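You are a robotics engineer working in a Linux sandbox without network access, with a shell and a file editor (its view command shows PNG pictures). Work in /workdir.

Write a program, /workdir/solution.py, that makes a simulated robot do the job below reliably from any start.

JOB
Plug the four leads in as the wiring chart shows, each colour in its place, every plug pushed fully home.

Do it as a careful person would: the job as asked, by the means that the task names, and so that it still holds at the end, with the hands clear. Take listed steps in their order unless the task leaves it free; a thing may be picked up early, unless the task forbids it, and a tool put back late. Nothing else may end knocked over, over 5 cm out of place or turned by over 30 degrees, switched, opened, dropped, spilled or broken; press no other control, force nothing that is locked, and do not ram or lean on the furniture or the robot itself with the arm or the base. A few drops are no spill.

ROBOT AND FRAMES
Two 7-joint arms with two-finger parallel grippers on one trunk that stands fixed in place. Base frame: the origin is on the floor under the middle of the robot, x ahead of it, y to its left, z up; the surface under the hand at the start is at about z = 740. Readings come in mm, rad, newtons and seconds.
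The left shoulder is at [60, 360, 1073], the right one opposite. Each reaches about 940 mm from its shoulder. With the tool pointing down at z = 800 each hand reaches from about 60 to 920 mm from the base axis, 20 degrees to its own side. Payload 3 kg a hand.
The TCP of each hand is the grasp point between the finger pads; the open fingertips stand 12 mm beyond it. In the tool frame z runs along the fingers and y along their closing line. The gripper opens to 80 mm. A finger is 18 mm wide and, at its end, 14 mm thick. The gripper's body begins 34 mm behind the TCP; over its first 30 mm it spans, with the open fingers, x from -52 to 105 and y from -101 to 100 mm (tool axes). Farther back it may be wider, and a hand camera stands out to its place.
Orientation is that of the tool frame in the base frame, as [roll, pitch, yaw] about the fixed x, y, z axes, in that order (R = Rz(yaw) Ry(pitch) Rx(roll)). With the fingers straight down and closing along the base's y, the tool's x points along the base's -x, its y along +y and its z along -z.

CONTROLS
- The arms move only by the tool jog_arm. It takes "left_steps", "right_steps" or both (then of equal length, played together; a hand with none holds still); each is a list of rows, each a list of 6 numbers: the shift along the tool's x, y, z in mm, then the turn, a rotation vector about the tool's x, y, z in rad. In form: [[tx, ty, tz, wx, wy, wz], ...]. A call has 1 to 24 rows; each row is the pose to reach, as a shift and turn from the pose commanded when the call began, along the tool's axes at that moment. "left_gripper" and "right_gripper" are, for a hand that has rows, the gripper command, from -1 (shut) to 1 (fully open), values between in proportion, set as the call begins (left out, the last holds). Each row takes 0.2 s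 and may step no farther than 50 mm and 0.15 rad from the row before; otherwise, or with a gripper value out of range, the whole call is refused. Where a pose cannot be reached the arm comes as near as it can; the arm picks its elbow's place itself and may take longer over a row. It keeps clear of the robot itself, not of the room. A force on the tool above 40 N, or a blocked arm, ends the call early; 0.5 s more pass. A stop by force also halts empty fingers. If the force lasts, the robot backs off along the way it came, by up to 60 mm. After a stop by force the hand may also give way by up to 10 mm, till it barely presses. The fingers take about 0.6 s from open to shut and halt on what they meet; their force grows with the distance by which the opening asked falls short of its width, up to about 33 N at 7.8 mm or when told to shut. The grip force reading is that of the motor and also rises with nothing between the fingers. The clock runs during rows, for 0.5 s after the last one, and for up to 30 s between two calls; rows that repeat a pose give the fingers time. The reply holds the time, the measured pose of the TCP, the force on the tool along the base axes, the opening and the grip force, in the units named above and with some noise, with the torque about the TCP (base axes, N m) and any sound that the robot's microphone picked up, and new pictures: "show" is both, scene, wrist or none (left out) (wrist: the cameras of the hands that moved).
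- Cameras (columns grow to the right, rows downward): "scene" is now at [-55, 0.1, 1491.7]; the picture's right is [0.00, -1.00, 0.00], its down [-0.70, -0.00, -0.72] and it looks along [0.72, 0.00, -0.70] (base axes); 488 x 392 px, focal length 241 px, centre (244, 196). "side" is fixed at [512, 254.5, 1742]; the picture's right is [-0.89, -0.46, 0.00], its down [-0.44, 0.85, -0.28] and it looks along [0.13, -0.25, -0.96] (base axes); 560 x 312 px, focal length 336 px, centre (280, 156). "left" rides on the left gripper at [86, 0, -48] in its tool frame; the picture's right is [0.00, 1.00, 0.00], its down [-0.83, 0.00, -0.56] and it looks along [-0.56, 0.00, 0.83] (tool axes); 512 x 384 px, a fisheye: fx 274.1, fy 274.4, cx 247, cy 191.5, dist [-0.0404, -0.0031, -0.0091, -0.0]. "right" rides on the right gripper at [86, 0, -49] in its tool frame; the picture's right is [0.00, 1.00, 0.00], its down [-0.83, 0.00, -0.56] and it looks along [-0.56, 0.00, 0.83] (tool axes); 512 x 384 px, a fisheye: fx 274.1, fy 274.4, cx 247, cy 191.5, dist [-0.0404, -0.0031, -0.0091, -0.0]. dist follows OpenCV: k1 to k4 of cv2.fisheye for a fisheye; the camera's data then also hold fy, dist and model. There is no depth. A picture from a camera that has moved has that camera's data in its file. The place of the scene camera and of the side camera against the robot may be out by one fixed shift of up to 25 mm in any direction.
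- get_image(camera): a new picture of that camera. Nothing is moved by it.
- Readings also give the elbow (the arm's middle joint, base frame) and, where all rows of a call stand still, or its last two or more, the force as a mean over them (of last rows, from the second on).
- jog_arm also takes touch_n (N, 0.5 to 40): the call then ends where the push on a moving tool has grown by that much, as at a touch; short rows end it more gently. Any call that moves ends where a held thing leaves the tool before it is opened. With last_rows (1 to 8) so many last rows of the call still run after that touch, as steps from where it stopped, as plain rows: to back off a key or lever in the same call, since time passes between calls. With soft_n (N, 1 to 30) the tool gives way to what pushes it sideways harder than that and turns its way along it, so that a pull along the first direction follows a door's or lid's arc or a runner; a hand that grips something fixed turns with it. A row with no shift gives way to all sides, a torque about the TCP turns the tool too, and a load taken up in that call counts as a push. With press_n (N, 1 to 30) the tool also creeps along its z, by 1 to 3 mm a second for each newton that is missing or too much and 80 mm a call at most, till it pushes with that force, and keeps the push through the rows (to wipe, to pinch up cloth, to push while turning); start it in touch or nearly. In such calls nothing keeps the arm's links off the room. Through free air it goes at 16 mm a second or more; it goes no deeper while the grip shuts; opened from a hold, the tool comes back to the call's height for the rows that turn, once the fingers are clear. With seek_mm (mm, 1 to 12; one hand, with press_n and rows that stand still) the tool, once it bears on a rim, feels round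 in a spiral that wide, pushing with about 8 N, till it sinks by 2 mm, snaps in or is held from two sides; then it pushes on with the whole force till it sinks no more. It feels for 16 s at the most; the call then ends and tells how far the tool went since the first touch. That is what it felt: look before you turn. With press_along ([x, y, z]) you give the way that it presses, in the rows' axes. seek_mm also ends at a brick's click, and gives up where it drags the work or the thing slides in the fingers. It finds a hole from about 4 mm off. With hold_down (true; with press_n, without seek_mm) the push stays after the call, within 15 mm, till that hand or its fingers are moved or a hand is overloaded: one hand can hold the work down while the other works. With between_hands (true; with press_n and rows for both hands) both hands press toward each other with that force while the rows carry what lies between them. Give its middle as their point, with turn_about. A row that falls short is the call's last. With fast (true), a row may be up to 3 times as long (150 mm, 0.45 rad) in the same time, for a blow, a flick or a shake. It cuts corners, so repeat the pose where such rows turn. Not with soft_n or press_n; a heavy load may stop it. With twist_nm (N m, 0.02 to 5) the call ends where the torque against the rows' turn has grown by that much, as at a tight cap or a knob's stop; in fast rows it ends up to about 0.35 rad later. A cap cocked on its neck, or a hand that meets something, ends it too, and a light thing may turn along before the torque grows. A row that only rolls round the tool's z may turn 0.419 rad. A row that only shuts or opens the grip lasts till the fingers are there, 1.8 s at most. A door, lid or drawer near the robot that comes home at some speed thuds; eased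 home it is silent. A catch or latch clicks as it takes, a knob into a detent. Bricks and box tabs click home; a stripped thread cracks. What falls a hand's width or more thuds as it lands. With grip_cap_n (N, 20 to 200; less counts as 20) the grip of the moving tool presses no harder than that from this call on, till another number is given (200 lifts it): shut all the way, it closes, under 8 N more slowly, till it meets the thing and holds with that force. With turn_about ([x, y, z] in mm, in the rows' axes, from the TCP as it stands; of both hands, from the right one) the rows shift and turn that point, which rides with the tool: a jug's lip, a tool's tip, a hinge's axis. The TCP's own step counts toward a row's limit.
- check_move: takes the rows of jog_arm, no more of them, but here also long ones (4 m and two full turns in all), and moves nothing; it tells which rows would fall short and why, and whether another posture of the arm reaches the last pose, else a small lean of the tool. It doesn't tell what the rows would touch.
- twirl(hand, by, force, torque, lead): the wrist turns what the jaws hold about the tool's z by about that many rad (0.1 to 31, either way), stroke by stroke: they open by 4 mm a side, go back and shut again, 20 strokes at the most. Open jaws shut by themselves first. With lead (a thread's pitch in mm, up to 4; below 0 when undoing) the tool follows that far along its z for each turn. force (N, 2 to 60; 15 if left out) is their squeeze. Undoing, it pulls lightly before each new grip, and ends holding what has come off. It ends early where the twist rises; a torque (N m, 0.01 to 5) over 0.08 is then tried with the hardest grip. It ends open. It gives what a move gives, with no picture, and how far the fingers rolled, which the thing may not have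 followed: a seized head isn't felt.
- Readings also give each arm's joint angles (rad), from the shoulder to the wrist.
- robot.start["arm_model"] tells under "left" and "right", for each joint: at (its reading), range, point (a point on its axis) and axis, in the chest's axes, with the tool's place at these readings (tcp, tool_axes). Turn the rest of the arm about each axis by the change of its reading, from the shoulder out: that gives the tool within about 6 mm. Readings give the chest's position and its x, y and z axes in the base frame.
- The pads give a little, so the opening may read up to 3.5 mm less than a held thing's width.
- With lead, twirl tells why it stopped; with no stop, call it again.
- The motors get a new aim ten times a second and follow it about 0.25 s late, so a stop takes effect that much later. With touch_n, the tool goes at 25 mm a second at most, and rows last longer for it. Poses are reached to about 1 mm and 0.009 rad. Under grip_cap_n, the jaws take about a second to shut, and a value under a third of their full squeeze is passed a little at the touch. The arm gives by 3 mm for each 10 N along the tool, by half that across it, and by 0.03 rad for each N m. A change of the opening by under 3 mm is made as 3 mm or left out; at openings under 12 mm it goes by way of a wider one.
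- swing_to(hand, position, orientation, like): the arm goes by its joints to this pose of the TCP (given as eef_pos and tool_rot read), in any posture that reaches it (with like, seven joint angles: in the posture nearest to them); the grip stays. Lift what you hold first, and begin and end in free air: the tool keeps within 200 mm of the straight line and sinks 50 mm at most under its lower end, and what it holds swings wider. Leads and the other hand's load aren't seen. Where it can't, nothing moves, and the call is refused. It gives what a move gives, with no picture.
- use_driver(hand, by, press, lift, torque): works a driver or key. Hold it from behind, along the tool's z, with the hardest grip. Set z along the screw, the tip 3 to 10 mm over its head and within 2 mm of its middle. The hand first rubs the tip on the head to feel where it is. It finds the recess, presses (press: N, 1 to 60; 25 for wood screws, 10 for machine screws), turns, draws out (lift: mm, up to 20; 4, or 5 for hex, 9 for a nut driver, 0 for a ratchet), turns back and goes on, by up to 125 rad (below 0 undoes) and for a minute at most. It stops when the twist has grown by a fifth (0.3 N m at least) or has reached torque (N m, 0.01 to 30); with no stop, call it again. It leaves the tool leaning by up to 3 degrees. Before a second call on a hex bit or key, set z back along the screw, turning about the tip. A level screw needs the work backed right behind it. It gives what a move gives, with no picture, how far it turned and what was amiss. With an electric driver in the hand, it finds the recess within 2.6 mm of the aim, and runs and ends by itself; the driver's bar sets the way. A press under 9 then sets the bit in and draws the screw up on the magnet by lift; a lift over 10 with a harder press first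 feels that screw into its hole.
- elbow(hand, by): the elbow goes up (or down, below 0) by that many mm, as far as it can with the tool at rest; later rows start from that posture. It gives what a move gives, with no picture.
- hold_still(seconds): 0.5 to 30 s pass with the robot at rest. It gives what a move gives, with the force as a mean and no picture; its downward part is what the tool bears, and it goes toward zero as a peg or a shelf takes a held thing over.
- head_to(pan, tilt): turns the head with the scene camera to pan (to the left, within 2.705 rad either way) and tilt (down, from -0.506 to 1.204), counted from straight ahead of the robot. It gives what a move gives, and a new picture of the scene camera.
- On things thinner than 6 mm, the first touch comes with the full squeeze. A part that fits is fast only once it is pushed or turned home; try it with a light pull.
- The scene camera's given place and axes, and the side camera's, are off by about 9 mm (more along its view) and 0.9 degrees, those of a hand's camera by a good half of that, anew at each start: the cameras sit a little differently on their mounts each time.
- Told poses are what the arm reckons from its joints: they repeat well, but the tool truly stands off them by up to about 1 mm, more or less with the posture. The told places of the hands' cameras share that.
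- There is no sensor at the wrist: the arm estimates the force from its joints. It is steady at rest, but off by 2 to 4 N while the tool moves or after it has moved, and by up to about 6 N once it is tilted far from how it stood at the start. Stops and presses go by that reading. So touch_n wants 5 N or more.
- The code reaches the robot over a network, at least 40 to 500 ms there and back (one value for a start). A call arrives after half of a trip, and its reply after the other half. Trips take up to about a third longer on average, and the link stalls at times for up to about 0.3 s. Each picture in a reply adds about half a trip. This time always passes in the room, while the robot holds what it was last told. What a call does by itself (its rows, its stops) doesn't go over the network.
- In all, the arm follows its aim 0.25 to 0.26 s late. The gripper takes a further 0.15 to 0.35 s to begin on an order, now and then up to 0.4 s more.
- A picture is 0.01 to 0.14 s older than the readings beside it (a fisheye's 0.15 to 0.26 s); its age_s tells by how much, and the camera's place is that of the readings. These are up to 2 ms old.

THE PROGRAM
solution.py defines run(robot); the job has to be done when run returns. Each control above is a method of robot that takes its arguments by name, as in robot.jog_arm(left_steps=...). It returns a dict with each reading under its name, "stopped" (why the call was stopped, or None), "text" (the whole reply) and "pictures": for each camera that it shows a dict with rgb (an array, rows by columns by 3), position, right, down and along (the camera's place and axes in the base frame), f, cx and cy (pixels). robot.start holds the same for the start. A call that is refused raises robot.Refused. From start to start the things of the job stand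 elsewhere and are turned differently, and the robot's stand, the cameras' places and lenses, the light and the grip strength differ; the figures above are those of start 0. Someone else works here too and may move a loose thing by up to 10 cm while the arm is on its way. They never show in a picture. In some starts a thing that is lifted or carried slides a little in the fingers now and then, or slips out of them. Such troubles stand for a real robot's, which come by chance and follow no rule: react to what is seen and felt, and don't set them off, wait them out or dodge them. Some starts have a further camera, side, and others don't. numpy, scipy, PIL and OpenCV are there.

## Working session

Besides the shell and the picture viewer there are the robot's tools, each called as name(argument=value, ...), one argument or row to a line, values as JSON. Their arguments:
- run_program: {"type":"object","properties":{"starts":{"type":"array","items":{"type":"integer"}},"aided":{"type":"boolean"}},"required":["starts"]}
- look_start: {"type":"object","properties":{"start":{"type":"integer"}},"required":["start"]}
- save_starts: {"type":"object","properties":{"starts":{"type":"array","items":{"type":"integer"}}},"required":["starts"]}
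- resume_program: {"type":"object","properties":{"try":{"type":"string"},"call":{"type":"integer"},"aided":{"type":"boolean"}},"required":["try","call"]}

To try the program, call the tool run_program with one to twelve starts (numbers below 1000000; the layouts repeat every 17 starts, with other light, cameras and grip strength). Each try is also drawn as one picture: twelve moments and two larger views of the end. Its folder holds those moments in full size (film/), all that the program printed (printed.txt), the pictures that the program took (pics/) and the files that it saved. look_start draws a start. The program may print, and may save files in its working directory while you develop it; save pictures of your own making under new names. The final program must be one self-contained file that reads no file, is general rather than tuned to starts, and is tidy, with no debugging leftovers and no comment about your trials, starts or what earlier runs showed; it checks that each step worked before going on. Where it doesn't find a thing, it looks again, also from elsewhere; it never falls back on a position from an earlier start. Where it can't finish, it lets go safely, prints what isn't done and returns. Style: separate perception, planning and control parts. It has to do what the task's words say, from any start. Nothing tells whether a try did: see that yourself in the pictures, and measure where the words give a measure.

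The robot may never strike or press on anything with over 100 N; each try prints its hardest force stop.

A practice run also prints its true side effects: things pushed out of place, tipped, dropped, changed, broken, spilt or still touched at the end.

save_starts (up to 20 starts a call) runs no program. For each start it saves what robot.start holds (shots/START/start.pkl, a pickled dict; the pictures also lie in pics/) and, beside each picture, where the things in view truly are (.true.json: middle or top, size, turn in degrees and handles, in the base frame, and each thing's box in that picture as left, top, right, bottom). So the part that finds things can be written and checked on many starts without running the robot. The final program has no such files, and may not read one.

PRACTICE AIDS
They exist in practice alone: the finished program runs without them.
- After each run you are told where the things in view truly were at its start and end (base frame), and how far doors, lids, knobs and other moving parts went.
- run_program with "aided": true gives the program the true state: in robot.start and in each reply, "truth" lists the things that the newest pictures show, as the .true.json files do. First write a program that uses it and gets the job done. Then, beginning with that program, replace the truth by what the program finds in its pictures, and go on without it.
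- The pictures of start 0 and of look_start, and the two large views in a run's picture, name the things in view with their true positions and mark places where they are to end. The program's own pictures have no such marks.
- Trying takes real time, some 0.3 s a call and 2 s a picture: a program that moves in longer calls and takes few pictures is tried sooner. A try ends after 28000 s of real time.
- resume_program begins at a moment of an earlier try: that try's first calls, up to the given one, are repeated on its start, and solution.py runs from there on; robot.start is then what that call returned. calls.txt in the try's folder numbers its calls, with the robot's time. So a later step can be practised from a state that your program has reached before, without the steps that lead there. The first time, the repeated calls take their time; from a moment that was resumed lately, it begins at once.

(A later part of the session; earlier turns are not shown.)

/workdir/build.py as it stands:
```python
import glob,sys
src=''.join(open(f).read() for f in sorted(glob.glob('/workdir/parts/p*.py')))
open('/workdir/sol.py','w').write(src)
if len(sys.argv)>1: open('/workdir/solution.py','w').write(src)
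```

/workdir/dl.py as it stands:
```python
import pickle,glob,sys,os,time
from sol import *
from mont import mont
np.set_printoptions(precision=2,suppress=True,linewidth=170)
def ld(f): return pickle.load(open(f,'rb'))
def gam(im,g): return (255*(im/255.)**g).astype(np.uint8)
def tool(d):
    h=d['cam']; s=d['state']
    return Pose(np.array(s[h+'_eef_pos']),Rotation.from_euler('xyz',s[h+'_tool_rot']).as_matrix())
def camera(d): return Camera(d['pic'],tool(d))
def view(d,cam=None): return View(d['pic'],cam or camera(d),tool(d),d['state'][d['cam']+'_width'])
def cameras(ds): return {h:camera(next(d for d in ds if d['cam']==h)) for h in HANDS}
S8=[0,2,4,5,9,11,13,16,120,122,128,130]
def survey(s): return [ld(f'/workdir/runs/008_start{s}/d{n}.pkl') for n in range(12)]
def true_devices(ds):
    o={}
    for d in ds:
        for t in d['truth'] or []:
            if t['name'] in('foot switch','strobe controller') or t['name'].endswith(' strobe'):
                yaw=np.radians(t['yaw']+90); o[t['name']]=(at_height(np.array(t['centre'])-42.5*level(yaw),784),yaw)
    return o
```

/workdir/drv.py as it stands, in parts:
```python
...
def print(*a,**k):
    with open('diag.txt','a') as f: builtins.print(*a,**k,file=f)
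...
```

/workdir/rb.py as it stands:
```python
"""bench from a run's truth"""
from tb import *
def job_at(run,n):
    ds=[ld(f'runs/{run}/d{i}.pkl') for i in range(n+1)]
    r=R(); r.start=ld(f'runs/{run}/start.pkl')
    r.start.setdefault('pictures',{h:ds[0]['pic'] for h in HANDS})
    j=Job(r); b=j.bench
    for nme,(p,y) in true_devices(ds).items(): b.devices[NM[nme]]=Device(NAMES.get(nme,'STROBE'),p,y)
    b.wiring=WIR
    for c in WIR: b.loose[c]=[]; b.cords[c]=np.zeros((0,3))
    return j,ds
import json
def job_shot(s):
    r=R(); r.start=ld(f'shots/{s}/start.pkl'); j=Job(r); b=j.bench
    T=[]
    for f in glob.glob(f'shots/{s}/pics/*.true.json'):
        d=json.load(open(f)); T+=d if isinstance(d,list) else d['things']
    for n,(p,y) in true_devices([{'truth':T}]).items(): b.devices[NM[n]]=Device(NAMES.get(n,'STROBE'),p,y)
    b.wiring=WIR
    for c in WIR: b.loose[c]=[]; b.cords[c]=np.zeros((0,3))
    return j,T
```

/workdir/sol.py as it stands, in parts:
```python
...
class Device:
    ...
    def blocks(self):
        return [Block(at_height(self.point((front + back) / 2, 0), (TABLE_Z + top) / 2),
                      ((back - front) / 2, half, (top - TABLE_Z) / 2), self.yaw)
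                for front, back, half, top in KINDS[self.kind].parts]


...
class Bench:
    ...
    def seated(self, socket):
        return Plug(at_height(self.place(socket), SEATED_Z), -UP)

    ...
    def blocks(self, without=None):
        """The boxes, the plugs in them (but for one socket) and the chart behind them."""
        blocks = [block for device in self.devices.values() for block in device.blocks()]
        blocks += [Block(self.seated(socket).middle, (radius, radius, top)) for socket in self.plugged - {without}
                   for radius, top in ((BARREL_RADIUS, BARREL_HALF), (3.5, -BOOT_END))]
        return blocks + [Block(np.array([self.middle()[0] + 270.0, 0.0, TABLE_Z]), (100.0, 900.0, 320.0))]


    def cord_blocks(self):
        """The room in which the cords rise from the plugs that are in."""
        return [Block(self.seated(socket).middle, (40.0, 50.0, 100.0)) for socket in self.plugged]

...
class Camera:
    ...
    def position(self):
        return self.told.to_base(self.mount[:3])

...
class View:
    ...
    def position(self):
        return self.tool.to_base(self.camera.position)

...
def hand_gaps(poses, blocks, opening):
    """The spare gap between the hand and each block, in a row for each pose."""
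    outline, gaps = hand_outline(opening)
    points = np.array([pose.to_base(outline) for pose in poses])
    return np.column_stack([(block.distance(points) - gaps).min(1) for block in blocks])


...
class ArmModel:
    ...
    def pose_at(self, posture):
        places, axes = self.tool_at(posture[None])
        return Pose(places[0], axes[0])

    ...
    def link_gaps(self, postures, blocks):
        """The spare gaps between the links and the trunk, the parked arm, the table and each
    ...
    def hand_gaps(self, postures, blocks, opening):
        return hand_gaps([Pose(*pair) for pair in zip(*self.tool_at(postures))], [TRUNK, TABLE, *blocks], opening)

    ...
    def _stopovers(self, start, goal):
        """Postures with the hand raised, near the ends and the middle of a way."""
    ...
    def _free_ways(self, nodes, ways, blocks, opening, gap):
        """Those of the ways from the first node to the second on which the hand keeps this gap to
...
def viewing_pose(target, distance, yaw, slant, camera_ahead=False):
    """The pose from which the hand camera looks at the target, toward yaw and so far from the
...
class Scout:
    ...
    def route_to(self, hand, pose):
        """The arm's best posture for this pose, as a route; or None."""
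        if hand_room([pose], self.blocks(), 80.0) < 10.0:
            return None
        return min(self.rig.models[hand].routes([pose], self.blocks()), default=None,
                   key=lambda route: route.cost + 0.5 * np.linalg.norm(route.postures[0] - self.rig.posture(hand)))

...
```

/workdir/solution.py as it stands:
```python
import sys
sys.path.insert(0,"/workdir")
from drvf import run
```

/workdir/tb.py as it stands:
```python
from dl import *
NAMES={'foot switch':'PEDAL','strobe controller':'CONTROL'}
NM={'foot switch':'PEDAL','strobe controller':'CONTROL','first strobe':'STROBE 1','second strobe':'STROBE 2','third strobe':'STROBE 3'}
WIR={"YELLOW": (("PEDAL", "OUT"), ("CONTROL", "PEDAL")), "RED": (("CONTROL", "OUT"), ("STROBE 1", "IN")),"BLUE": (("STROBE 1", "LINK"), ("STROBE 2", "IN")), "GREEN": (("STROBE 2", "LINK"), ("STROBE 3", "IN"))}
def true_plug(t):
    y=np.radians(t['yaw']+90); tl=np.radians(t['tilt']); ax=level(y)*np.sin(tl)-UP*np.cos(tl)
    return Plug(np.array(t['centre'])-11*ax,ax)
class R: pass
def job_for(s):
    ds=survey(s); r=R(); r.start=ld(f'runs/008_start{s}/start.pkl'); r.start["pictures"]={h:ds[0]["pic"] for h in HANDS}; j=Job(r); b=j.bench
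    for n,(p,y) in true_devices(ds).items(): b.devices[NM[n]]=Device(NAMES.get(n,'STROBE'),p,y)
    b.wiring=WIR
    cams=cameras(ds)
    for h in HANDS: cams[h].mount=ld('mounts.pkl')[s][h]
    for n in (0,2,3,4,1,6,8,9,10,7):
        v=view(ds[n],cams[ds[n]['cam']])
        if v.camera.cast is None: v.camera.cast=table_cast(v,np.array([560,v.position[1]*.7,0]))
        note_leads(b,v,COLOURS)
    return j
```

```bash
cd /workdir && ls runs | tail -8; ls runs/026_start209; cat runs/026_start209/diag.txt | cut -c1-200; cat mv.py; python3 mv.py 026
```

```text
025_start8721
025_start9723
026_start207
026_start209
026_start210
026_start212
026_start214
026_start216
calls.txt
d0.pkl
d1.pkl
d10.pkl
d100.pkl
d101.pkl
d102.pkl
d103.pkl
d104.pkl
d105.pkl
d106.pkl
d107.pkl
d108.pkl
d109.pkl
d11.pkl
d110.pkl
d111.pkl
d112.pkl
d113.pkl
d114.pkl
d115.pkl
d116.pkl
d117.pkl
d118.pkl
d119.pkl
d12.pkl
d120.pkl
d121.pkl
d122.pkl
d123.pkl
d124.pkl
d125.pkl
d126.pkl
d127.pkl
d128.pkl
d129.pkl
d13.pkl
d130.pkl
d131.pkl
d132.pkl
d133.pkl
d134.pkl
d135.pkl
d136.pkl
d137.pkl
d138.pkl
d139.pkl
d14.pkl
d140.pkl
d141.pkl
d142.pkl
d143.pkl
d144.pkl
d145.pkl
d146.pkl
d147.pkl
d148.pkl
d149.pkl
d15.pkl
d150.pkl
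d151.pkl
d152.pkl
d153.pkl
d154.pkl
d155.pkl
d156.pkl
d157.pkl
d158.pkl
d159.pkl
d16.pkl
d160.pkl
d161.pkl
d162.pkl
d163.pkl
d164.pkl
d165.pkl
d166.pkl
d167.pkl
d168.pkl
d169.pkl
d17.pkl
d170.pkl
d171.pkl
d172.pkl
d173.pkl
d174.pkl
d175.pkl
d176.pkl
d177.pkl
d178.pkl
d179.pkl
d18.pkl
d180.pkl
d181.pkl
d182.pkl
d183.pkl
d184.pkl
d185.pkl
d186.pkl
d187.pkl
d188.pkl
d189.pkl
d19.pkl
d190.pkl
d191.pkl
d192.pkl
d193.pkl
d194.pkl
d195.pkl
d196.pkl
d197.pkl
d198.pkl
d199.pkl
d2.pkl
d20.pkl
d200.pkl
d201.pkl
d202.pkl
d203.pkl
d204.pkl
d205.pkl
d206.pkl
d207.pkl
d208.pkl
d21.pkl
d22.pkl
d23.pkl
d24.pkl
d25.pkl
d26.pkl
d27.pkl
d28.pkl
d29.pkl
d3.pkl
d30.pkl
d31.pkl
d32.pkl
d33.pkl
d34.pkl
d35.pkl
d36.pkl
d37.pkl
d38.pkl
d39.pkl
d4.pkl
d40.pkl
d41.pkl
d42.pkl
d43.pkl
d44.pkl
d45.pkl
d46.pkl
d47.pkl
d48.pkl
d49.pkl
d5.pkl
d50.pkl
d51.pkl
d52.pkl
d53.pkl
d54.pkl
d55.pkl
d56.pkl
d57.pkl
d58.pkl
d59.pkl
d6.pkl
d60.pkl
d61.pkl
d62.pkl
d63.pkl
d64.pkl
d65.pkl
d66.pkl
d67.pkl
d68.pkl
d69.pkl
d7.pkl
d70.pkl
d71.pkl
d72.pkl
d73.pkl
d74.pkl
d75.pkl
d76.pkl
d77.pkl
d78.pkl
d79.pkl
d8.pkl
d80.pkl
d81.pkl
d82.pkl
d83.pkl
d84.pkl
d85.pkl
d86.pkl
d87.pkl
d88.pkl
d89.pkl
d9.pkl
d90.pkl
d91.pkl
d92.pkl
d93.pkl
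d94.pkl
d95.pkl
d96.pkl
d97.pkl
d98.pkl
d99.pkl
diag.txt
film
film.png
log.txt
mounts.pkl
pics
printed.txt
solution.py
start.pkl
faults ['A:nearest', 'B:lifted', ['RED', -60, 70, 0.3], ['STROBE 1', -50, 0, -0.2]]
[c34 d11] wiring ok True True
[c34 d11] GREEN lean 0.79 skew 0.00 ('STROBE 2', 'LINK') left cost 1.7 yaw -0.15 daring 0.0 t 61.6
   aim [c42 d13] err along 0.5 across 0.2 up 0.0 yaw -0 tilt 90
   sight [c62 d17] theta 47.7 true tilt 3 centre err [ 0.5  0.1 -0. ] socket err [0.2 0.4] w 12.9
[c62 d17] DROP A:nearest
   push [c68 d17] from 12.1 to 36.7 calls 1 False [0.7 2.3 4.8]
   sight [c71 d17] theta 47.7 true tilt 64 centre err [ 82.6  13.9 122.1] socket err [0.2 0.4] w 0.0
[c73 d17] Setback: the GREEN plug has slipped from the fingers
[c73 d17] BLUE lean 0.79 skew 0.00 ('STROBE 1', 'LINK') left cost 4.2 yaw -0.60 daring 0.0 t 124.8
   aim [c84 d19] err along 0.8 across 0.4 up 0.0 yaw -1 tilt 90
   sight [c105 d23] theta 45.5 true tilt 1 centre err [0.2 0.6 0.6] socket err [-0.6  0.2] w 13.1
   push [c109 d23] from 10.5 to 30.0 calls 2 True [-1.8  3.5 21.9]
   end [c112 d24] [709.0, 32.0, 792.0] 0
[c117 d25] BLUE lean -0.30 skew 0.00 ('move', False, array([-233.,  -58.])) right cost 0.2 yaw 0.64 daring 0.0 t 191.2
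   aim [c128 d27] err along -0.2 across 0.6 up 0.0 yaw 1 tilt 90 rel [-102.  -41.] dir 145
[c143 d28] BLUE lean 0.79 skew 0.00 ('STROBE 2', 'IN') right cost 0.8 yaw 0.15 daring 0.0 t 233.0
   aim [c150 d30] err along 1.2 across 0.1 up 0.0 yaw 2 tilt 90 rel [-156.  -49.] dir 153
[c154 d30] DROP B:lifted
[c162 d30] Setback: the BLUE plug has slipped from the fingers
[c166 d31] BLUE lean 0.79 skew 0.25 ('STROBE 2', 'IN') right cost 1.0 yaw 0.15 daring 0.0 t 265.3
   aim [c173 d33] err along 0.5 across 0.2 up 0.0 yaw 1 tilt 90 rel [-149.  -41.] dir 149
   sight [c186 d36] theta 46.1 true tilt 1 centre err [ 0.9 -0.8  0.7] socket err [0.8 0.9] w 13.5
   push [c190 d36] from 10.1 to 29.5 calls 2 True [-4.  -2.8 20.1]
   end [c193 d37] [737.0, -55.0, 792.0] 0
[c193 d37] YELLOW lean 0.79 skew 0.00 ('PEDAL', 'OUT') left cost 2.2 yaw -0.60 daring 0.0 t 302.6
   aim [c205 d39] err along 0.8 across 0.2 up 0.0 yaw -0 tilt 90
   sight [c223 d43] theta 47.2 true tilt 1 centre err [-0.2 -0.6  0.2] socket err [-0.8  0.5] w 13.1
   push [c227 d43] from 10.9 to 29.9 calls 2 True [ 3.7 -3.  20.7]
   end [c230 d44] [737.0, 422.0, 792.0] 0
[c233 d45] YELLOW lean 0.65 skew 0.50 ('CONTROL', 'PEDAL') left cost 1.3 yaw -0.30 daring 0.0 t 364.3
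   aim [c242 d47] err along -0.4 across -0.8 up 3.0 yaw 6 tilt 79 rel [-143.  -43.] dir 146
   sight [c256 d50] theta 47.4 true tilt 1 centre err [ 1.9  0.3 -2.1] socket err [0.9 0.6] w 13.3
   enter calls 3 True depth 17.8
   push [c261 d50] from 17.8 to 29.8 calls 2 True [ 2.8 -0.6 17.4]
   end [c264 d51] [699.0, 308.0, 792.0] 0
[c264 d51] RED lean 0.79 skew 0.00 ('CONTROL', 'OUT') right cost 1.3 yaw 0.60 daring 0.0 t 416.4
   aim [c278 d53] err along 0.8 across 0.1 up 0.0 yaw 1 tilt 90
   sight [c298 d57] theta 45.1 true tilt 1 centre err [ 1.4 -0.8  1. ] socket err [0.6 0.7] w 13.1
   push [c302 d57] from 9.9 to 29.1 calls 2 True [-1.6  1.3 -3.7]
   end [c305 d58] [705.0, 229.0, 792.0] 0
[c313 d59] RED lean -0.30 skew 0.00 ('move', False, array([-239.,  -57.])) left cost 0.1 yaw 0.23 daring 0.0 t 499.6
   aim [c322 d61] err along -1.0 across -2.0 up 0.0 yaw -4 tilt 88 rel [-124.   27.] dir -137
[c335 d62] RED lean 0.65 skew -0.25 ('STROBE 1', 'IN') left cost 1.2 yaw -0.15 daring 0.0 t 532.5
   aim [c343 d64] err along 1.9 across 0.9 up 0.0 yaw -2 tilt 89 rel [-144.  -12.] dir -123
   sight [c356 d67] theta 54.0 true tilt 9 centre err [0.4 0.1 0. ] socket err [-0.1  0.8] w 13.3
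   push [c360 d67] from 10.8 to 30.0 calls 2 True [ 3.9 -1.1 19.2]
   end [c363 d68] [708.0, 112.0, 792.0] 0
[c363 d68] GREEN lean 0.79 skew -0.50 ('STROBE 2', 'LINK') right cost 2.4 yaw 0.30 daring 0.0 t 572.0
[c375 d70] Setback: the GREEN plug lies otherwise than was thought
[c375 d70] GREEN lean 0.65 skew 0.00 ('STROBE 2', 'LINK') right cost 2.2 yaw 0.45 daring 0.0 t 594.1
   aim [c382 d72] err along 1.4 across 0.2 up 0.0 yaw 1 tilt 90
   sight [c401 d76] theta 51.8 true tilt 8 centre err [ 1.1 -0.1  0.8] socket err [0.1 0.9] w 13.3
   push [c405 d76] from 9.8 to 29.1 calls 2 True [-2.5  0.4 19.7]
   end [c408 d77] [735.0, -135.0, 792.0] 0
[c413 d78] GREEN lean 0.52 skew -0.25 ('STROBE 3', 'IN') left cost 1.1 yaw -0.15 daring 0.0 t 651.1
   aim [c426 d80] err along 0.1 across 1.5 up 0.0 yaw 0 tilt 90 rel [-127.   66.] dir -134
   sight [c439 d83] theta 64.7 true tilt 17 centre err [-0.2 -0.   1.3] socket err [-0.   0.7] w 13.3
   enter calls 4 True depth 18.1
   push [c444 d83] from 18.1 to 30.2 calls 1 True [ 1.9 -2.6 -1.3]
   end [c447 d84] [710.0, -242.0, 792.0] 1
[c593 d127] Setback: no plug can be taken
[c720 d166] Setback: no plug can be taken
[c811 d191] BLUE lean 0.30 skew 0.40 ('move', False, array([582., -22.])) left cost 0.7 yaw 0.00 daring 0.5 t 1357.8
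[c823 d196] Setback: the BLUE plug has been moved
STOP no plug can be taken
heights [0.5, 0.4, -0.2, 0.5, 1.0, 0.6, 0.7, 0.9, -0.6, None, 2.4, -5.9, None, None, None, None, None, None, None, None, None, None, None, None, None, None, 1.5, None, None]
DONE 4 t 1442.4 calls 860 pics 208
"""when did the boxes move?"""
import pickle,numpy as np,sys,glob
np.set_printoptions(precision=1,suppress=True)
for run in sys.argv[1:]:
    last={}; print('==',run)
    for i in range(len(glob.glob(f'runs/{run}/d*.pkl'))):
        d=pickle.load(open(f'runs/{run}/d{i}.pkl','rb'))
        for t in d['truth'] or []:
            if 'plug' in t['name'] or 'yaw' not in t or 'lead' in t['name']: continue
            k=t['name']; v=np.r_[t['centre'],t['yaw']]
            if k in last and np.abs(v-last[k][1]).max()>2.5: print(f'd{last[k][0]}..d{i} c{d["call"]}',k,last[k][1],v)
            last[k]=i,v
== 026
```

```bash
cd /workdir && python3 mv.py 026_start209; cat lg.py; python3 lg.py 026_start209 440 500 | cut -c1-220
```

```text
== 026_start209
d64..d85 c454 foot switch [779. 427. 768. -83.] [779. 431. 768. -88.]
d68..d85 c454 strobe controller [744. 272. 762. -85.] [746. 313. 762. -94.]
d84..d85 c454 second strobe [778. -96. 799. -91.] [ 647.  124.  813. -115.]
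d84..d85 c454 first strobe [751.  73. 799. -89.] [ 803.  101.  819. -105.]
d84..d87 c460 third strobe [ 752. -283.  799.  -91.] [ 705. -197.  799. -134.]
d192..d193 c817 second strobe [ 647.  124.  813. -115.] [ 647.  116.  813. -116.]
d196..d197 c826 strobe controller [746. 313. 762. -93.] [739. 302. 762. -85.]
import sys,re
d,a=sys.argv[1],int(sys.argv[2]); b=int(sys.argv[3]) if len(sys.argv)>3 else 9999
for l in open(f'runs/{d}/log.txt'):
    m=re.match(r'\d+',l)
    if m and a<=int(m[0])<=b:
        if '-q' not in sys.argv: l=re.sub(r' q=\[.*?\]','',l)
        print(l.rstrip().replace('jog_arm','jog').replace('get_image','img')[:230])
440 swing_to l t=691.7 p=[682.5, -237.4, 858.9] F=[2.6, -0.8, 0.2] w=13.3 dq=0.00
441 swing_to l t=692.9 p=[702.7, -240.8, 844.2] F=[2.3, -1.9, 0.1] w=13.3 dq=0.01
442 jog l t=695.2 p=[702.2, -241.4, 834.5] F=[2.2, -1.2, -0.4] w=13.3  {'touch_n': 10.0} ["stopped in row 8 (left hand): the force on the tool changed by as much as was asked; the commanded pose now lies on the row's lin
443 jog l t=698.8 p=[701.5, -241.8, 818.7] F=[1.9, -3.1, 0.9] w=13.3  {'press_n': 12.0, 'seek_mm': 7.0} ['the left tool went since the first touch: [0.1, 0.0, -5.9]', 'stopped in row 1 (left hand): it sank and bears agai
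444 jog l t=701.6 p=[701.6, -242.1, 806.7] F=[1.9, -2.6, -1.3] w=13.5  {'touch_n': 28.0} ['heard: snap', 'stopped in row 11 (left hand): the force on the tool passed its limit at 40 N (the readings are from after the sto
445 jog l t=702.9 p=[702.3, -242.1, 807.9] F=[1.8, -1.1, 0.3] w=30.2  {'left_gripper': -0.25}
446 jog l t=705.2 p=[640.8, -242.5, 839.0] F=[2.4, 0.1, -0.8] w=30.2
447 img left d84
448 swing_to l t=710.0 p=[737.1, 103.1, 890.2] F=[0.0, -16.0, -12.5] w=24.3 dq=0.01
449 swing_to l t=711.9 p=[698.3, 225.3, 1024.7] F=[0.1, -6.8, -19.6] w=28.7 dq=0.04
450 swing_to l t=714.2 p=[671.4, 328.7, 1033.6] F=[2.6, 0.3, -1.6] w=29.8 dq=0.02
451 swing_to l t=716.2 p=[631.7, 412.4, 1047.9] F=[1.4, -0.9, -0.9] w=29.8 dq=0.07
452 swing_to l t=717.4 p=[631.9, 412.4, 928.3] F=[2.1, -1.1, -0.6] w=29.8 dq=0.03
453 jog l t=718.8 p=[631.9, 412.4, 928.3] F=[2.2, -1.1, -0.8] w=80.0  {'left_gripper': 1.0}
454 img left d85
455 swing_to l t=721.8 p=[531.8, 411.9, 1088.7] F=[2.7, -0.7, -0.6] w=80.0 dq=0.01
456 swing_to l t=724.4 p=[612.8, 196.0, 927.8] F=[2.5, 0.6, -1.8] w=80.0 dq=0.03
457 img left d86
458 swing_to l t=726.6 p=[556.0, 125.4, 979.9] F=[1.9, -0.7, -1.7] w=80.0 dq=0.06
459 swing_to l t=728.2 p=[622.4, 66.4, 927.5] F=[2.2, -0.3, -0.6] w=80.0 dq=0.02
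460 img left d87
461 swing_to l t=730.9 p=[563.0, 114.9, 973.8] F=[1.5, -1.0, -1.6] w=80.0 dq=0.04
462 swing_to l t=732.4 p=[622.0, 160.0, 928.0] F=[1.4, -1.7, -0.9] w=80.0 dq=0.03
463 img left d88
464 swing_to l t=735.3 p=[564.1, -11.0, 987.5] F=[2.2, -1.1, -0.5] w=80.0 dq=0.05
465 swing_to l t=736.5 p=[625.1, -11.6, 928.0] F=[1.6, 0.4, -0.9] w=80.0 dq=0.01
466 img left d89
467 swing_to l t=738.5 p=[574.2, -34.6, 987.8] F=[2.4, 0.2, -1.9] w=80.0 dq=0.01
468 swing_to l t=739.9 p=[636.5, -58.2, 927.6] F=[2.7, -0.4, -1.1] w=80.0 dq=0.01
469 img left d90
470 swing_to l t=742.4 p=[585.0, -6.7, 978.1] F=[3.0, -1.5, -0.5] w=80.0 dq=0.04
471 swing_to l t=743.9 p=[637.3, 36.5, 927.7] F=[2.7, -0.6, -1.4] w=80.0 dq=0.01
472 img left d91
473 swing_to l t=746.1 p=[592.5, -77.3, 993.7] F=[1.8, 0.8, 0.9] w=80.0 dq=0.04
474 swing_to l t=747.9 p=[624.4, -188.1, 927.4] F=[3.3, -1.4, -0.7] w=80.0 dq=0.07
475 img left d92
476 swing_to l t=750.2 p=[597.0, -215.7, 1045.7] F=[1.7, -0.9, -2.5] w=80.0 dq=0.01
477 swing_to l t=752.3 p=[560.7, -243.0, 928.2] F=[2.0, 0.6, -0.4] w=80.0 dq=0.01
478 img left d93
479 swing_to l t=755.5 p=[521.8, -197.0, 983.6] F=[2.7, -0.9, -0.3] w=80.0 dq=0.07
480 swing_to l t=756.9 p=[561.0, -149.4, 928.1] F=[1.2, 0.2, -0.5] w=80.0 dq=0.01
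481 img left d94
482 swing_to l t=758.9 p=[560.9, -149.5, 1047.4] F=[2.8, -1.8, -0.5] w=80.0 dq=0.01
483 swing_to l t=760.5 p=[572.1, 280.1, 954.5] F=[2.1, -1.1, 0.1] w=80.0 dq=0.03
484 img left d95
485 swing_to l t=762.9 p=[578.6, 259.2, 954.7] F=[2.7, -1.1, -0.9] w=80.0 dq=0.04
486 img left d96
487 swing_to l t=765.9 p=[578.6, 299.1, 954.9] F=[2.0, -1.8, -1.1] w=80.0 dq=0.01
488 img left d97
489 swing_to l t=768.2 p=[526.1, 517.2, 954.3] F=[2.5, -1.6, 1.2] w=80.0 dq=0.03
490 img left d98
491 swing_to l t=771.4 p=[526.6, 257.7, 954.0] F=[4.0, -1.5, -1.3] w=80.0 dq=0.06
492 img left d99
493 swing_to l t=774.0 p=[526.5, -2.4, 954.6] F=[2.3, 1.6, -2.4] w=80.0 dq=0.01
494 img left d100
495 swing_to l t=777.4 p=[523.1, 292.4, 972.3] F=[2.6, -1.1, -1.8] w=80.0 dq=0.05
496 swing_to l t=780.7 p=[340.1, 639.8, 1130.4] F=[2.8, -0.3, -2.2] w=80.0 dq=0.01
497 swing_to r t=783.5 p=[484.2, -423.5, 1024.8] F=[0.6, 0.3, -1.1] w=79.6 dq=0.02
498 swing_to r t=785.5 p=[526.7, -263.4, 954.6] F=[0.4, 0.2, -0.9] w=79.6 dq=0.04
499 img right d101
500 swing_to r t=788.9 p=[483.3, -419.6, 1023.0] F=[-0.8, 0.7, -2.1] w=79.6 dq=0.02
```

```bash
cd /workdir && cat parts/p3_arm.py
```

```text
# ======================================================================================
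# Planning
# ======================================================================================

TRUNK = Block(np.array([-40.0, 0.0, 1100.0]), (150.0, 170.0, 500.0))
TABLE = Block(np.array([700.0, 0.0, TABLE_Z - 100.0]), (600.0, 1200.0, 100.0))


def parked_pose(hand):
    return Pose(np.array([340.0, SIDE[hand] * 640.0, TABLE_Z + 390.0]), tool_axes(-1.3 * SIDE[hand], 0.0))


def hand_outline(opening):
    """Points on the outside of a hand, in the tool frame, and the gap that each must keep."""
    body = [(side * x, y, z) for x, z in ((0, -35), (20, -35), (27, -60), (32, -100))
            for side in (-1, 1) for y in np.linspace(-100, 100, 17)]
    fittings = [(x, y, z) for x, z in ((-52, -42), (-52, -82), (68, -57), (87, -45), (105, -70))
                for y in (-16, 0, 16)]
    fingers = [(x, side * (opening / 2 + y), z) for x in (-9, 9) for side in (-1, 1)
               for y, z in ((0, 12), (14, 12), (15, -6), (26, -26))]
    gaps = [5.0] * (len(body) + len(fittings)) + [1.0] * len(fingers)
    return np.array(body + fittings + fingers, float), np.array(gaps)


def hand_gaps(poses, blocks, opening):
    """The spare gap between the hand and each block, in a row for each pose."""
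    outline, gaps = hand_outline(opening)
    points = np.array([pose.to_base(outline) for pose in poses])
    return np.column_stack([(block.distance(points) - gaps).min(1) for block in blocks])


def hand_room(poses, blocks, opening):
    return hand_gaps(poses, blocks, opening).min()


def subdivided(poses, shift=45.0, turn=0.3):
    fine = [poses[0]]
    for start, end in zip(poses, poses[1:]):
        count = start.steps_to(end, shift, turn)
        fine += [start.toward(end, i / count) for i in range(1, count)] + [end]
    return fine


@dataclass
class Route:
    """Poses of one hand, close together, with the joint angles for each."""
    hand: str
    poses: list
    postures: np.ndarray
    cost: float

    def index(self, pose):
        return next(i for i, own in enumerate(self.poses) if own is pose)

    def reversed(self):
        return Route(self.hand, self.poses[::-1], self.postures[::-1], self.cost)

    def nearest(self, pose, last):
        """The index, up to last, of the route's pose that is most like this one."""
        return int(np.argmin([own.steps_to(pose, 1.0, 0.01) for own in self.poses[:last + 1]]))


class ArmModel:
    """The kinematics of one arm, for many postures at once."""
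    SEEDS = 48
    LINK_GAP = 15.0

    def __init__(self, start, hand):
        model = start["arm_model"][hand]
        chest, origin = np.array(start["chest axes"]).T, np.array(start["chest position"])
        self.hand = hand
        self.rest = np.array(model["at"])
        self.low, self.high = np.array(model["range"]).T
        self.points = np.array(model["point"]) @ chest.T + origin
        self.axes = unit(np.array(model["axis"]) @ chest.T)
        self.crosses = np.array([np.cross(np.eye(3), axis) for axis in self.axes])
        self.tool = Pose(chest @ model["tcp"] + origin,
                         Rotation.from_matrix(chest @ np.array(model["tool_axes"]).T).as_matrix())
        self.easy_low = np.maximum(self.low + 0.35, [-2.0, 0.2, -2.0, 0.85, -9, -9, -9])
        self.high[3] = min(self.high[3], 2.85)         # folded further, the arm meets itself
        self.easy_high = np.minimum(self.high - 0.35, [2.0, 9, 2.0, 9, 9, 2.3, 9])
        self.seeds = np.random.default_rng(0).uniform(
            [-1.0, 0.3, -1.0, 1.2, -2.5, 0.0, -3.2], [1.0, 1.2, 1.0, 2.4, 2.5, 1.5, 1.7],
            (self.SEEDS, 7))
        self.balls = self._link_balls()
        self.other_arm = Block(np.array([220.0, -SIDE[hand] * 660.0, TABLE_Z + 550.0]), (240.0, 130.0, 170.0))

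    def _link_balls(self):
        """The links as (the joint that carries it, middle, radius)."""
        elbow, wrist = self.points[3], self.points[4]
        forearm = self.axes[4] * np.sign(self.axes[4] @ (wrist - elbow))
        bulge = self.axes[5] * (-80.0 if self.hand == "left" else 80.0)
        return [(2, elbow, 105.0), (3, wrist - 300 * forearm, 70.0), (4, wrist - 210 * forearm, 70.0),
                (4, wrist - 100 * forearm + bulge, 48.0), (4, wrist + bulge, 55.0), (5, wrist, 62.0),
                *[(5, self.tool.to_base([0, 0, -back]), 58.0) for back in (150, 207, 250)]]

    def _links(self, postures):
        """How each link has turned and shifted from its place at the rest posture."""
        turn, shift = np.eye(3), np.zeros(3)
        links = []
        for point, cross, angle in zip(self.points, self.crosses, (postures - self.rest).T):
            angle = angle[:, None, None]
            own = np.eye(3) + np.sin(angle) * cross + (1 - np.cos(angle)) * (cross @ cross)
            shift = shift + (turn @ (point - own @ point)[..., None])[..., 0]
            turn = turn @ own
            links.append((turn, shift))
        return links

    def tool_at(self, postures):
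        turn, shift = self._links(postures)[-1]
        return turn @ self.tool.position + shift, turn @ self.tool.axes

    def pose_at(self, posture):
        places, axes = self.tool_at(posture[None])
        return Pose(places[0], axes[0])

    def span(self, pose):
        """How far the arm is stretched with the tool at this pose; 1 is its whole length."""
        shoulder, elbow, wrist = self.points[1], self.points[3], self.points[5]
        length = np.linalg.norm(elbow - shoulder) + np.linalg.norm(wrist - elbow)
        return np.linalg.norm(pose.to_base([0.0, 0.0, self.tool.to_tool(wrist)[2]]) - shoulder) / length

    def _excess(self, postures):
        return postures - np.clip(postures, self.easy_low, self.easy_high)

    def solve(self, postures, pose, rounds):
        """Moves the postures to the pose, away from the joints' ends; also tells the misses."""
        for remaining in range(rounds, -1, -1):
            links = self._links(postures)
            tcp = links[-1][0] @ self.tool.position + links[-1][1]
            off = pose.axes @ (links[-1][0] @ self.tool.axes).transpose(0, 2, 1)
            error = np.hstack([(pose.position - tcp) / 300.0, rotation_vector(off)])
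            if remaining == 0:
                return postures, np.linalg.norm(error, axis=1)
            axes = np.stack([turn @ axis for (turn, _), axis in zip(links, self.axes)], 1)
            points = np.stack([turn @ p + shift for (turn, shift), p in zip(links, self.points)], 1)
            columns = np.concatenate([np.cross(axes, tcp[:, None] - points) / 300.0, axes], 2)
            jacobian = columns.transpose(0, 2, 1)
            ease = -0.15 * self._excess(postures) * (remaining > 2)
            wanted = error[..., None] - jacobian @ ease[..., None]
            step = ease + (columns @ np.linalg.solve(jacobian @ columns + 1e-3 * np.eye(6), wanted))[..., 0]
            step *= 0.4 / np.maximum(np.abs(step).max(1, keepdims=True), 0.4)
            postures = np.clip(postures + step, self.low + 0.08, self.high - 0.08)

    def link_gaps(self, postures, blocks):
        """The spare gaps between the links and the trunk, the parked arm, the table and each
        block, in a row for each posture."""
        links = self._links(postures)
        middles = np.stack([links[j][0] @ middle + links[j][1] for j, middle, _ in self.balls], 1)
        radii = [radius for _, _, radius in self.balls]
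        gaps = [(block.distance(middles) - radii).min(1) for block in (TRUNK, self.other_arm, TABLE, *blocks)]
        return np.column_stack([*gaps, self.other_arm.distance(self.tool_at(postures)[0]) - 120.0]) - self.LINK_GAP

    def hand_gaps(self, postures, blocks, opening):
        return hand_gaps([Pose(*pair) for pair in zip(*self.tool_at(postures))], [TRUNK, TABLE, *blocks], opening)

    def routes(self, poses, blocks, anchor=0, slack=0.0, like=None):
        """The ways to lead the tool through the poses without a change of posture, best first.
        They are grown both ways from the pose with the index anchor, in any posture or in one
        like the given. The links may come nearer to things than usual by slack."""
        before, after = subdivided(poses[:anchor + 1])[::-1], subdivided(poses[anchor:])
        postures, miss = self.solve(self.seeds if like is None else like[None], poses[anchor], 30)
        postures = postures[miss < 0.004]
        if not len(postures):
            return []
        sound = np.ones(len(postures), bool)
        halves = []
        for half in (before, after):
            chain = [postures]
            for pose in half[1:]:
                reached, miss = self.solve(chain[-1], pose, 5)
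                sound &= (miss < 0.008) & (np.abs(reached - chain[-1]).max(1) < 0.7)
                chain.append(reached)
                if not sound.any():
                    return []
            halves.append(chain)
        chains = np.stack(halves[0][:0:-1] + halves[1], 1)[sound]
        room = self.link_gaps(chains.reshape(-1, 7), blocks).reshape(len(chains), -1).min(1)
        strain = (self._excess(chains) ** 2).sum(2)
        spare = np.minimum(chains[:, -1] - self.low, self.high - chains[:, -1]).min(1)
        cost = (10 * strain.max(1) + 10 * strain.mean(1) + np.maximum(1 - room / 40.0, 0) + np.maximum(7 - spare / 0.035, 0)
                + 0.1 * np.linalg.norm(np.diff(chains, axis=1), axis=2).sum(1))
        return [Route(self.hand, before[:0:-1] + after, chains[i], cost[i])
                for i in np.argsort(cost) if room[i] > -slack]

    def bridged(self, firsts, seconds, blocks):
        """The best route that goes on from one of the first to one of the second by a move of the
        joints, in which the hand stays high and points down; or None."""
        def cost(pair):
            return pair[0].cost + pair[1].cost + 0.2 * np.linalg.norm(pair[1].postures[0] - pair[0].postures[-1])

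        for first, second in sorted(itertools.product(firsts, seconds), key=cost)[:300:3]:
            start, end = first.postures[-1], second.postures[0]
            postures = np.linspace(start, end, 3 + int(np.abs(end - start).max() / 0.2))
            places, axes = self.tool_at(postures)
            low, high = places[[0, -1]].min(0) - (70.0, 70.0, 25.0), places[[0, -1]].max(0) + (50.0, 70.0, 150.0)
            if (((low < places) & (places < high)).all() and axes[:, 2, 2].max() < -0.3
                    and min(self.link_gaps(postures, blocks).min(), self.hand_gaps(postures, blocks, 80.0).min()) > 10.0):
                poses = first.poses + [Pose(*pair) for pair in zip(places, axes)][1:-1] + second.poses
                return Route(self.hand, poses, np.vstack([first.postures, postures[1:-1], second.postures]), cost((first, second)))
        return None

    def stride(self, route, first, last):
        """How far along the route one move by the joints may go without straying from it."""
        places = np.array([pose.position for pose in subdivided(route.poses[first:last + 1], 6.0)])
        for end in range(first + 2, last + 1):
            swept, _ = self.tool_at(np.linspace(route.postures[first], route.postures[end], 7))
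            stray = np.linalg.norm(swept[:, None] - places, axis=2).min(1).max()
            if stray > 10.0 or np.abs(route.postures[end] - route.postures[first]).max() > 1.3:
                return end - 1
        return last

    def _stopovers(self, start, goal):
        """Postures with the hand raised, near the ends and the middle of a way."""
        noise = np.random.default_rng(0).normal(0.0, 0.35, (4, 7)) * [[0], [1], [1], [1]]
        stops = [self.rest[None]]
        for posture, (back, rise) in itertools.product((start, goal, (start + goal) / 2, (start + self.rest) / 2),
                                                       ((60.0, 60.0), (0.0, 120.0), (100.0, 160.0), (80.0, 280.0))):
            pose = self.pose_at(posture).shifted(rise * UP - back * level(0.0))
            stops.append(self.solve(posture + noise, pose, 12)[0])
        return np.vstack(stops)

    def _free_ways(self, nodes, ways, blocks, opening, gap):
        """Those of the ways from the first node to the second on which the hand keeps this gap to
        each block, or draws away from it if the way begins or ends nearer."""
        end_places, end_gaps = self.tool_at(nodes[:2])[0], self.hand_gaps(nodes[:2], blocks, opening) - 2.0
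        least_link_gaps = np.minimum(self.link_gaps(nodes[:2], blocks).min(0) - 5.0, 0.0)

        @cache
        def is_free(first, second):
            postures = np.linspace(nodes[first], nodes[second], 3 + int(np.abs(nodes[second] - nodes[first]).max() / 0.05))
            away = np.linalg.norm(self.tool_at(postures)[0][:, None] - end_places, axis=2, keepdims=True)
            least_gaps = np.minimum((end_gaps + gap * away / 300.0).min(1), gap)
            return ((self.link_gaps(postures, blocks) > least_link_gaps).all()
                    and (self.hand_gaps(postures, blocks, opening) > least_gaps).all())

        return (way for way in ways if is_free(*way[:2]) and is_free(*way[-2:]) and all(map(is_free, way, way[1:])))

    def transits(self, start, goal, blocks, cords, opening):
        """Lists of postures that lead from start to goal by moves of the joints, best first. They
        keep clear of the blocks, and of the cords if they can."""
        nodes = np.vstack([start, goal, self._stopovers(start, goal)])
        ways = [(0, *stops, 1) for count in range(3) for stops in itertools.permutations(range(2, len(nodes)), count)]
        ways.sort(key=lambda way: np.linalg.norm(np.diff(nodes[list(way)], axis=0), axis=1).sum() + 0.5 * len(way))
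        for avoided, gap in ((blocks + cords, 60.0), (blocks + cords, 20.0), (blocks, 15.0)):
            for way in self._free_ways(nodes, ways, avoided, opening, gap):
                yield [posture for a, b in zip(way, way[1:])
                       for posture in np.linspace(nodes[a], nodes[b], 2 + int(np.abs(nodes[b] - nodes[a]).max() / 1.3))[1:]]


def viewing_pose(target, distance, yaw, slant, camera_ahead=False):
    """The pose from which the hand camera looks at the target, toward yaw and so far from the
    vertical."""
    lean = slant + (CAMERA_SLANT if camera_ahead else -CAMERA_SLANT)
    axes = tool_axes(yaw, lean, camera_ahead)
    sight = level(yaw) * np.sin(slant) - UP * np.cos(slant)
    return Pose(target - distance * sight - axes @ CAMERA_PLACE, axes)
```

```bash
cd /workdir && cat shs.py; python3 shs.py 026_start209:84,85,83,95
```

```text
from dl import *
ims=[];L=[]
box=eval(os.environ.get('BOX','(70,260,80,330)'))
for a in sys.argv[1:]:
    d,ns=a.split(':')
    N=len(glob.glob(f'runs/{d}/d*.pkl'))
    for n in map(int,ns.split(',')):
        n%=N; p=ld(f'runs/{d}/d{n}.pkl'); im=p['pic']['rgb']
        if p['cam']=='scene': im=cv2.resize(gam(im,.6)[box[0]:box[1],box[2]:box[3]],(512,384),interpolation=cv2.INTER_CUBIC)
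        else: im=gam(im,.7)[::-1,::-1]
        ims.append(im); L.append(f"{d[4:]} d{n} c{p['call']}")
mont(ims,'v/a.png',int(os.environ.get('C',4)),float(os.environ.get('Z',.75)),L)
```

View /workdir/v/a.png

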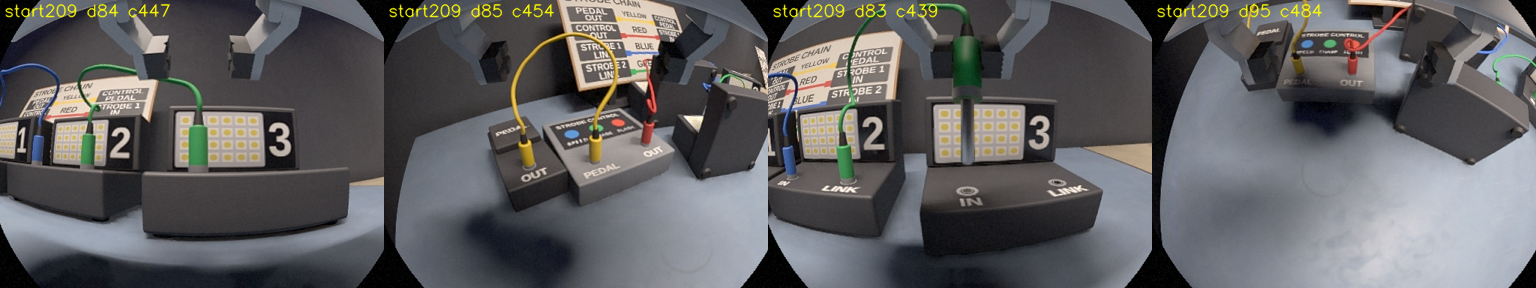

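```bash
cd /workdir && python3 lg.py 026_start209 445 450 -q | cut -c1-220; cat t_tr.py t_ly.py | head -80
```

```text
445 jog l t=702.9 p=[702.3, -242.1, 807.9] F=[1.8, -1.1, 0.3] w=30.2 q=[ 1.07  1.45 -0.59  0.75 -0.81  0.55  1.79]  {'left_gripper': -0.25}
446 jog l t=705.2 p=[640.8, -242.5, 839.0] F=[2.4, 0.1, -0.8] w=30.2 q=[ 1.31  1.22 -0.69  1.2  -0.93  0.47  1.99]
447 img left d84
448 swing_to l t=710.0 p=[737.1, 103.1, 890.2] F=[0.0, -16.0, -12.5] w=24.3 q=[ 0.87  0.7  -0.54  1.81 -0.34  0.33  0.9 ] dq=0.01
449 swing_to l t=711.9 p=[698.3, 225.3, 1024.7] F=[0.1, -6.8, -19.6] w=28.7 q=[ 0.72  0.25 -0.49  2.02 -0.33  0.57  0.81] dq=0.04
450 swing_to l t=714.2 p=[671.4, 328.7, 1033.6] F=[2.6, 0.3, -1.6] w=29.8 q=[ 0.47  0.12 -0.42  2.13 -0.    0.61 -0.03] dq=0.02
from rb import *
import time,re
def show(m,q,g,b,op,quiet=False):
    blocks=b.blocks(); t=time.time(); w=next(m.transits(q,g,blocks,b.cord_blocks(),op),None); t=time.time()-t
    if w is None: print('NONE',t,q,g); return
    P=np.vstack([np.linspace(a,c,12) for a,c in zip([q]+w,w)]); G=[m.link_gaps(P,blocks).min(),m.hand_gaps(P,blocks,op).min(),m.hand_gaps(P,b.cord_blocks(),op).min()]
    print('%.1fs'%t,len(w),'len %.1f/%.1f'%(np.linalg.norm(np.diff([q]+w,axis=0),axis=1).sum(),np.linalg.norm(g-q)),np.round(G),[m.pose_at(x).position.round().astype(int).tolist() for x in [q]+w])
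park=np.array([-2.32,1.43,2.2,2.31,-1.01,1.91,-1.16])
j,ds=job_at('023_start11',45); b=j.bench; b.plugged={e for c in ('GREEN','BLUE') for e in WIR[c]}
m=j.rig.models['left']
for q in ([1.33,1.32,-1.01,1.72,0.05,-0.23,1.19],[1.63,0.83,-1.21,2.03,-0.06,-0.07,0.97]): show(m,np.array(q),park,b,30)
j,ds=job_at('023_start2',45); b=j.bench; b.plugged={e for c in ('GREEN','BLUE') for e in WIR[c]}
m=j.rig.models['left']
show(m,np.array([ 1.28,1.24,-0.9,1.37,-0.82,0.03,1.89]),np.array([0.39,1.04,0.68,1.31,-1.31,1.55,-0.79]),b,30)
show(m,np.array([ 1.28,1.24,-0.9,1.37,-0.82,0.03,1.89]),park,b,30)
b.plugged={e for c in WIR for e in WIR[c]}
L=[l for l in open('runs/023_start2/log.txt')]
def Q(l): return np.array(re.search(r'q=\[(.*?)\]',l)[1].split(),float)
last={}; pairs=[]
prev={}
for l in L:
    w=l.split()
    if w[1]=='get_image' and w[2]!='scene':
        h=w[2]
        if h in prev and np.abs(prev[h]-last[h[0]]).max()>1.0: pairs.append((h,prev[h],last[h[0]]))
        prev[h]=last[h[0]]
    elif 'q=[' in l: last[w[2]]=Q(l)
for h,q,g in pairs[8:40]: show(j.rig.models[h],q,g,b,30)
from rb import *
def setup(run,n):
    j,ds=job_at(run,n); cams=cameras([d for d in ds if d['cam']!='scene']); M=ld(f'runs/{run}/mounts.pkl')
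    for h in HANDS:
        cams[h].mount=M[h]; d=next(d for d in ds if d['cam']==h); cams[h].cast=table_cast(view(d,cams[h]),np.array([560,SIDE[h]*300,0]))
    return j,ds,cams
if __name__=='__main__':
    run,c,a,b=sys.argv[1],sys.argv[2],int(sys.argv[3]),int(sys.argv[4])
    j,ds,cams=setup(run,b)
    for n in range(a,b+1):
        v=view(ds[n],cams[ds[n]['cam']]); j.bench.loose[c]=[]; note_leads(j.bench,v,[c])
        T=[true_plug(t) for t in ds[n]['truth'] if t['name']==c.lower()+' plug' and t['centre'][2]<780]
        print(n,ds[n]['cam'],'eye',v.position.round(),[(p.middle.round(1),round(np.degrees(yaw_of(p.axis)))) for p in j.bench.loose[c]],'true',[(p.middle.round(1),round(np.degrees(yaw_of(p.axis)))) for p in T])
```

```bash
cd /workdir && cat rb.py; python3 lg.py 026_start209 450 453 -q | cut -c1-220; python3 build.py; cat > t_tr2.py <<'E'
from rb import *
import time
j,ds=job_at('026_start209',84); b=j.bench; b.plugged={e for c in WIR for e in WIR[c]}
m=j.rig.models['left']
q=np.array([ 1.31,1.22,-0.69,1.2,-0.93,0.47,1.99])
middle=np.mean([b.seated(s).middle for s in WIR['YELLOW']],0)
pose=viewing_pose(middle,240.,0.,.95)
j.rig.reading=dict(j.rig.reading); j.rig.reading['left_joint angles']=q
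g=j.scout.route_to('left',pose).postures[0]; print(g.round(2))
nodes=np.vstack([q,g,m._stopovers(q,g)])
ways=[(0,*s,1) for c in range(3) for s in itertools.permutations(range(2,len(nodes)),c)]
ways.sort(key=lambda way: np.linalg.norm(np.diff(nodes[list(way)], axis=0), axis=1).sum() + 0.5 * len(way))
for av,gap in ((b.blocks()+b.cord_blocks(),60),(b.blocks()+b.cord_blocks(),20),(b.blocks(),15)):
    w=next(m._free_ways(nodes,ways,av,30.,gap),None)
    print(gap,w,w and [m.pose_at(nodes[i]).position.round() for i in w])
print(m.hand_gaps(nodes[:2],b.cord_blocks(),30.).round())
print(m.link_gaps(nodes[:2],b.cord_blocks()).round())
E
python3 t_tr2.py
```

```text
"""bench from a run's truth"""
from tb import *
def job_at(run,n):
    ds=[ld(f'runs/{run}/d{i}.pkl') for i in range(n+1)]
    r=R(); r.start=ld(f'runs/{run}/start.pkl')
    r.start.setdefault('pictures',{h:ds[0]['pic'] for h in HANDS})
    j=Job(r); b=j.bench
    for nme,(p,y) in true_devices(ds).items(): b.devices[NM[nme]]=Device(NAMES.get(nme,'STROBE'),p,y)
    b.wiring=WIR
    for c in WIR: b.loose[c]=[]; b.cords[c]=np.zeros((0,3))
    return j,ds
import json
def job_shot(s):
    r=R(); r.start=ld(f'shots/{s}/start.pkl'); j=Job(r); b=j.bench
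    T=[]
    for f in glob.glob(f'shots/{s}/pics/*.true.json'):
        d=json.load(open(f)); T+=d if isinstance(d,list) else d['things']
    for n,(p,y) in true_devices([{'truth':T}]).items(): b.devices[NM[n]]=Device(NAMES.get(n,'STROBE'),p,y)
    b.wiring=WIR
    for c in WIR: b.loose[c]=[]; b.cords[c]=np.zeros((0,3))
    return j,T
450 swing_to l t=714.2 p=[671.4, 328.7, 1033.6] F=[2.6, 0.3, -1.6] w=29.8 q=[ 0.47  0.12 -0.42  2.13 -0.    0.61 -0.03] dq=0.02
451 swing_to l t=716.2 p=[631.7, 412.4, 1047.9] F=[1.4, -0.9, -0.9] w=29.8 q=[ 0.33 -0.02 -0.45  2.24  0.34  0.64 -0.86] dq=0.07
452 swing_to l t=717.4 p=[631.9, 412.4, 928.3] F=[2.1, -1.1, -0.6] w=29.8 q=[ 0.13  0.2  -0.22  2.3   0.63  0.41 -1.13] dq=0.03
453 jog l t=718.8 p=[631.9, 412.4, 928.3] F=[2.2, -1.1, -0.8] w=80.0 q=[ 0.14  0.2  -0.22  2.3   0.63  0.41 -1.13]  {'left_gripper': 1.0}
[ 0.43  0.17 -0.41  2.42  0.26  0.21 -0.2 ]
60 None None
20 None None
15 (0, 1) [array([ 641., -241.,  837.]), array([620., 365., 928.])]
[[421.  28.  47.  14. 318.  81. 204. 514. 129. 396.]
 [421. 172. 358. 459.  67. 282. 123.  66. 193.  30.]]
[[-37. 265.  83. 125.  92. 312. 161. 227. 493. 175. 375. 308.]
 [ 64. 729. 255. 387. 465. 138. 328. 207. 137. 258. 116. 794.]]
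```

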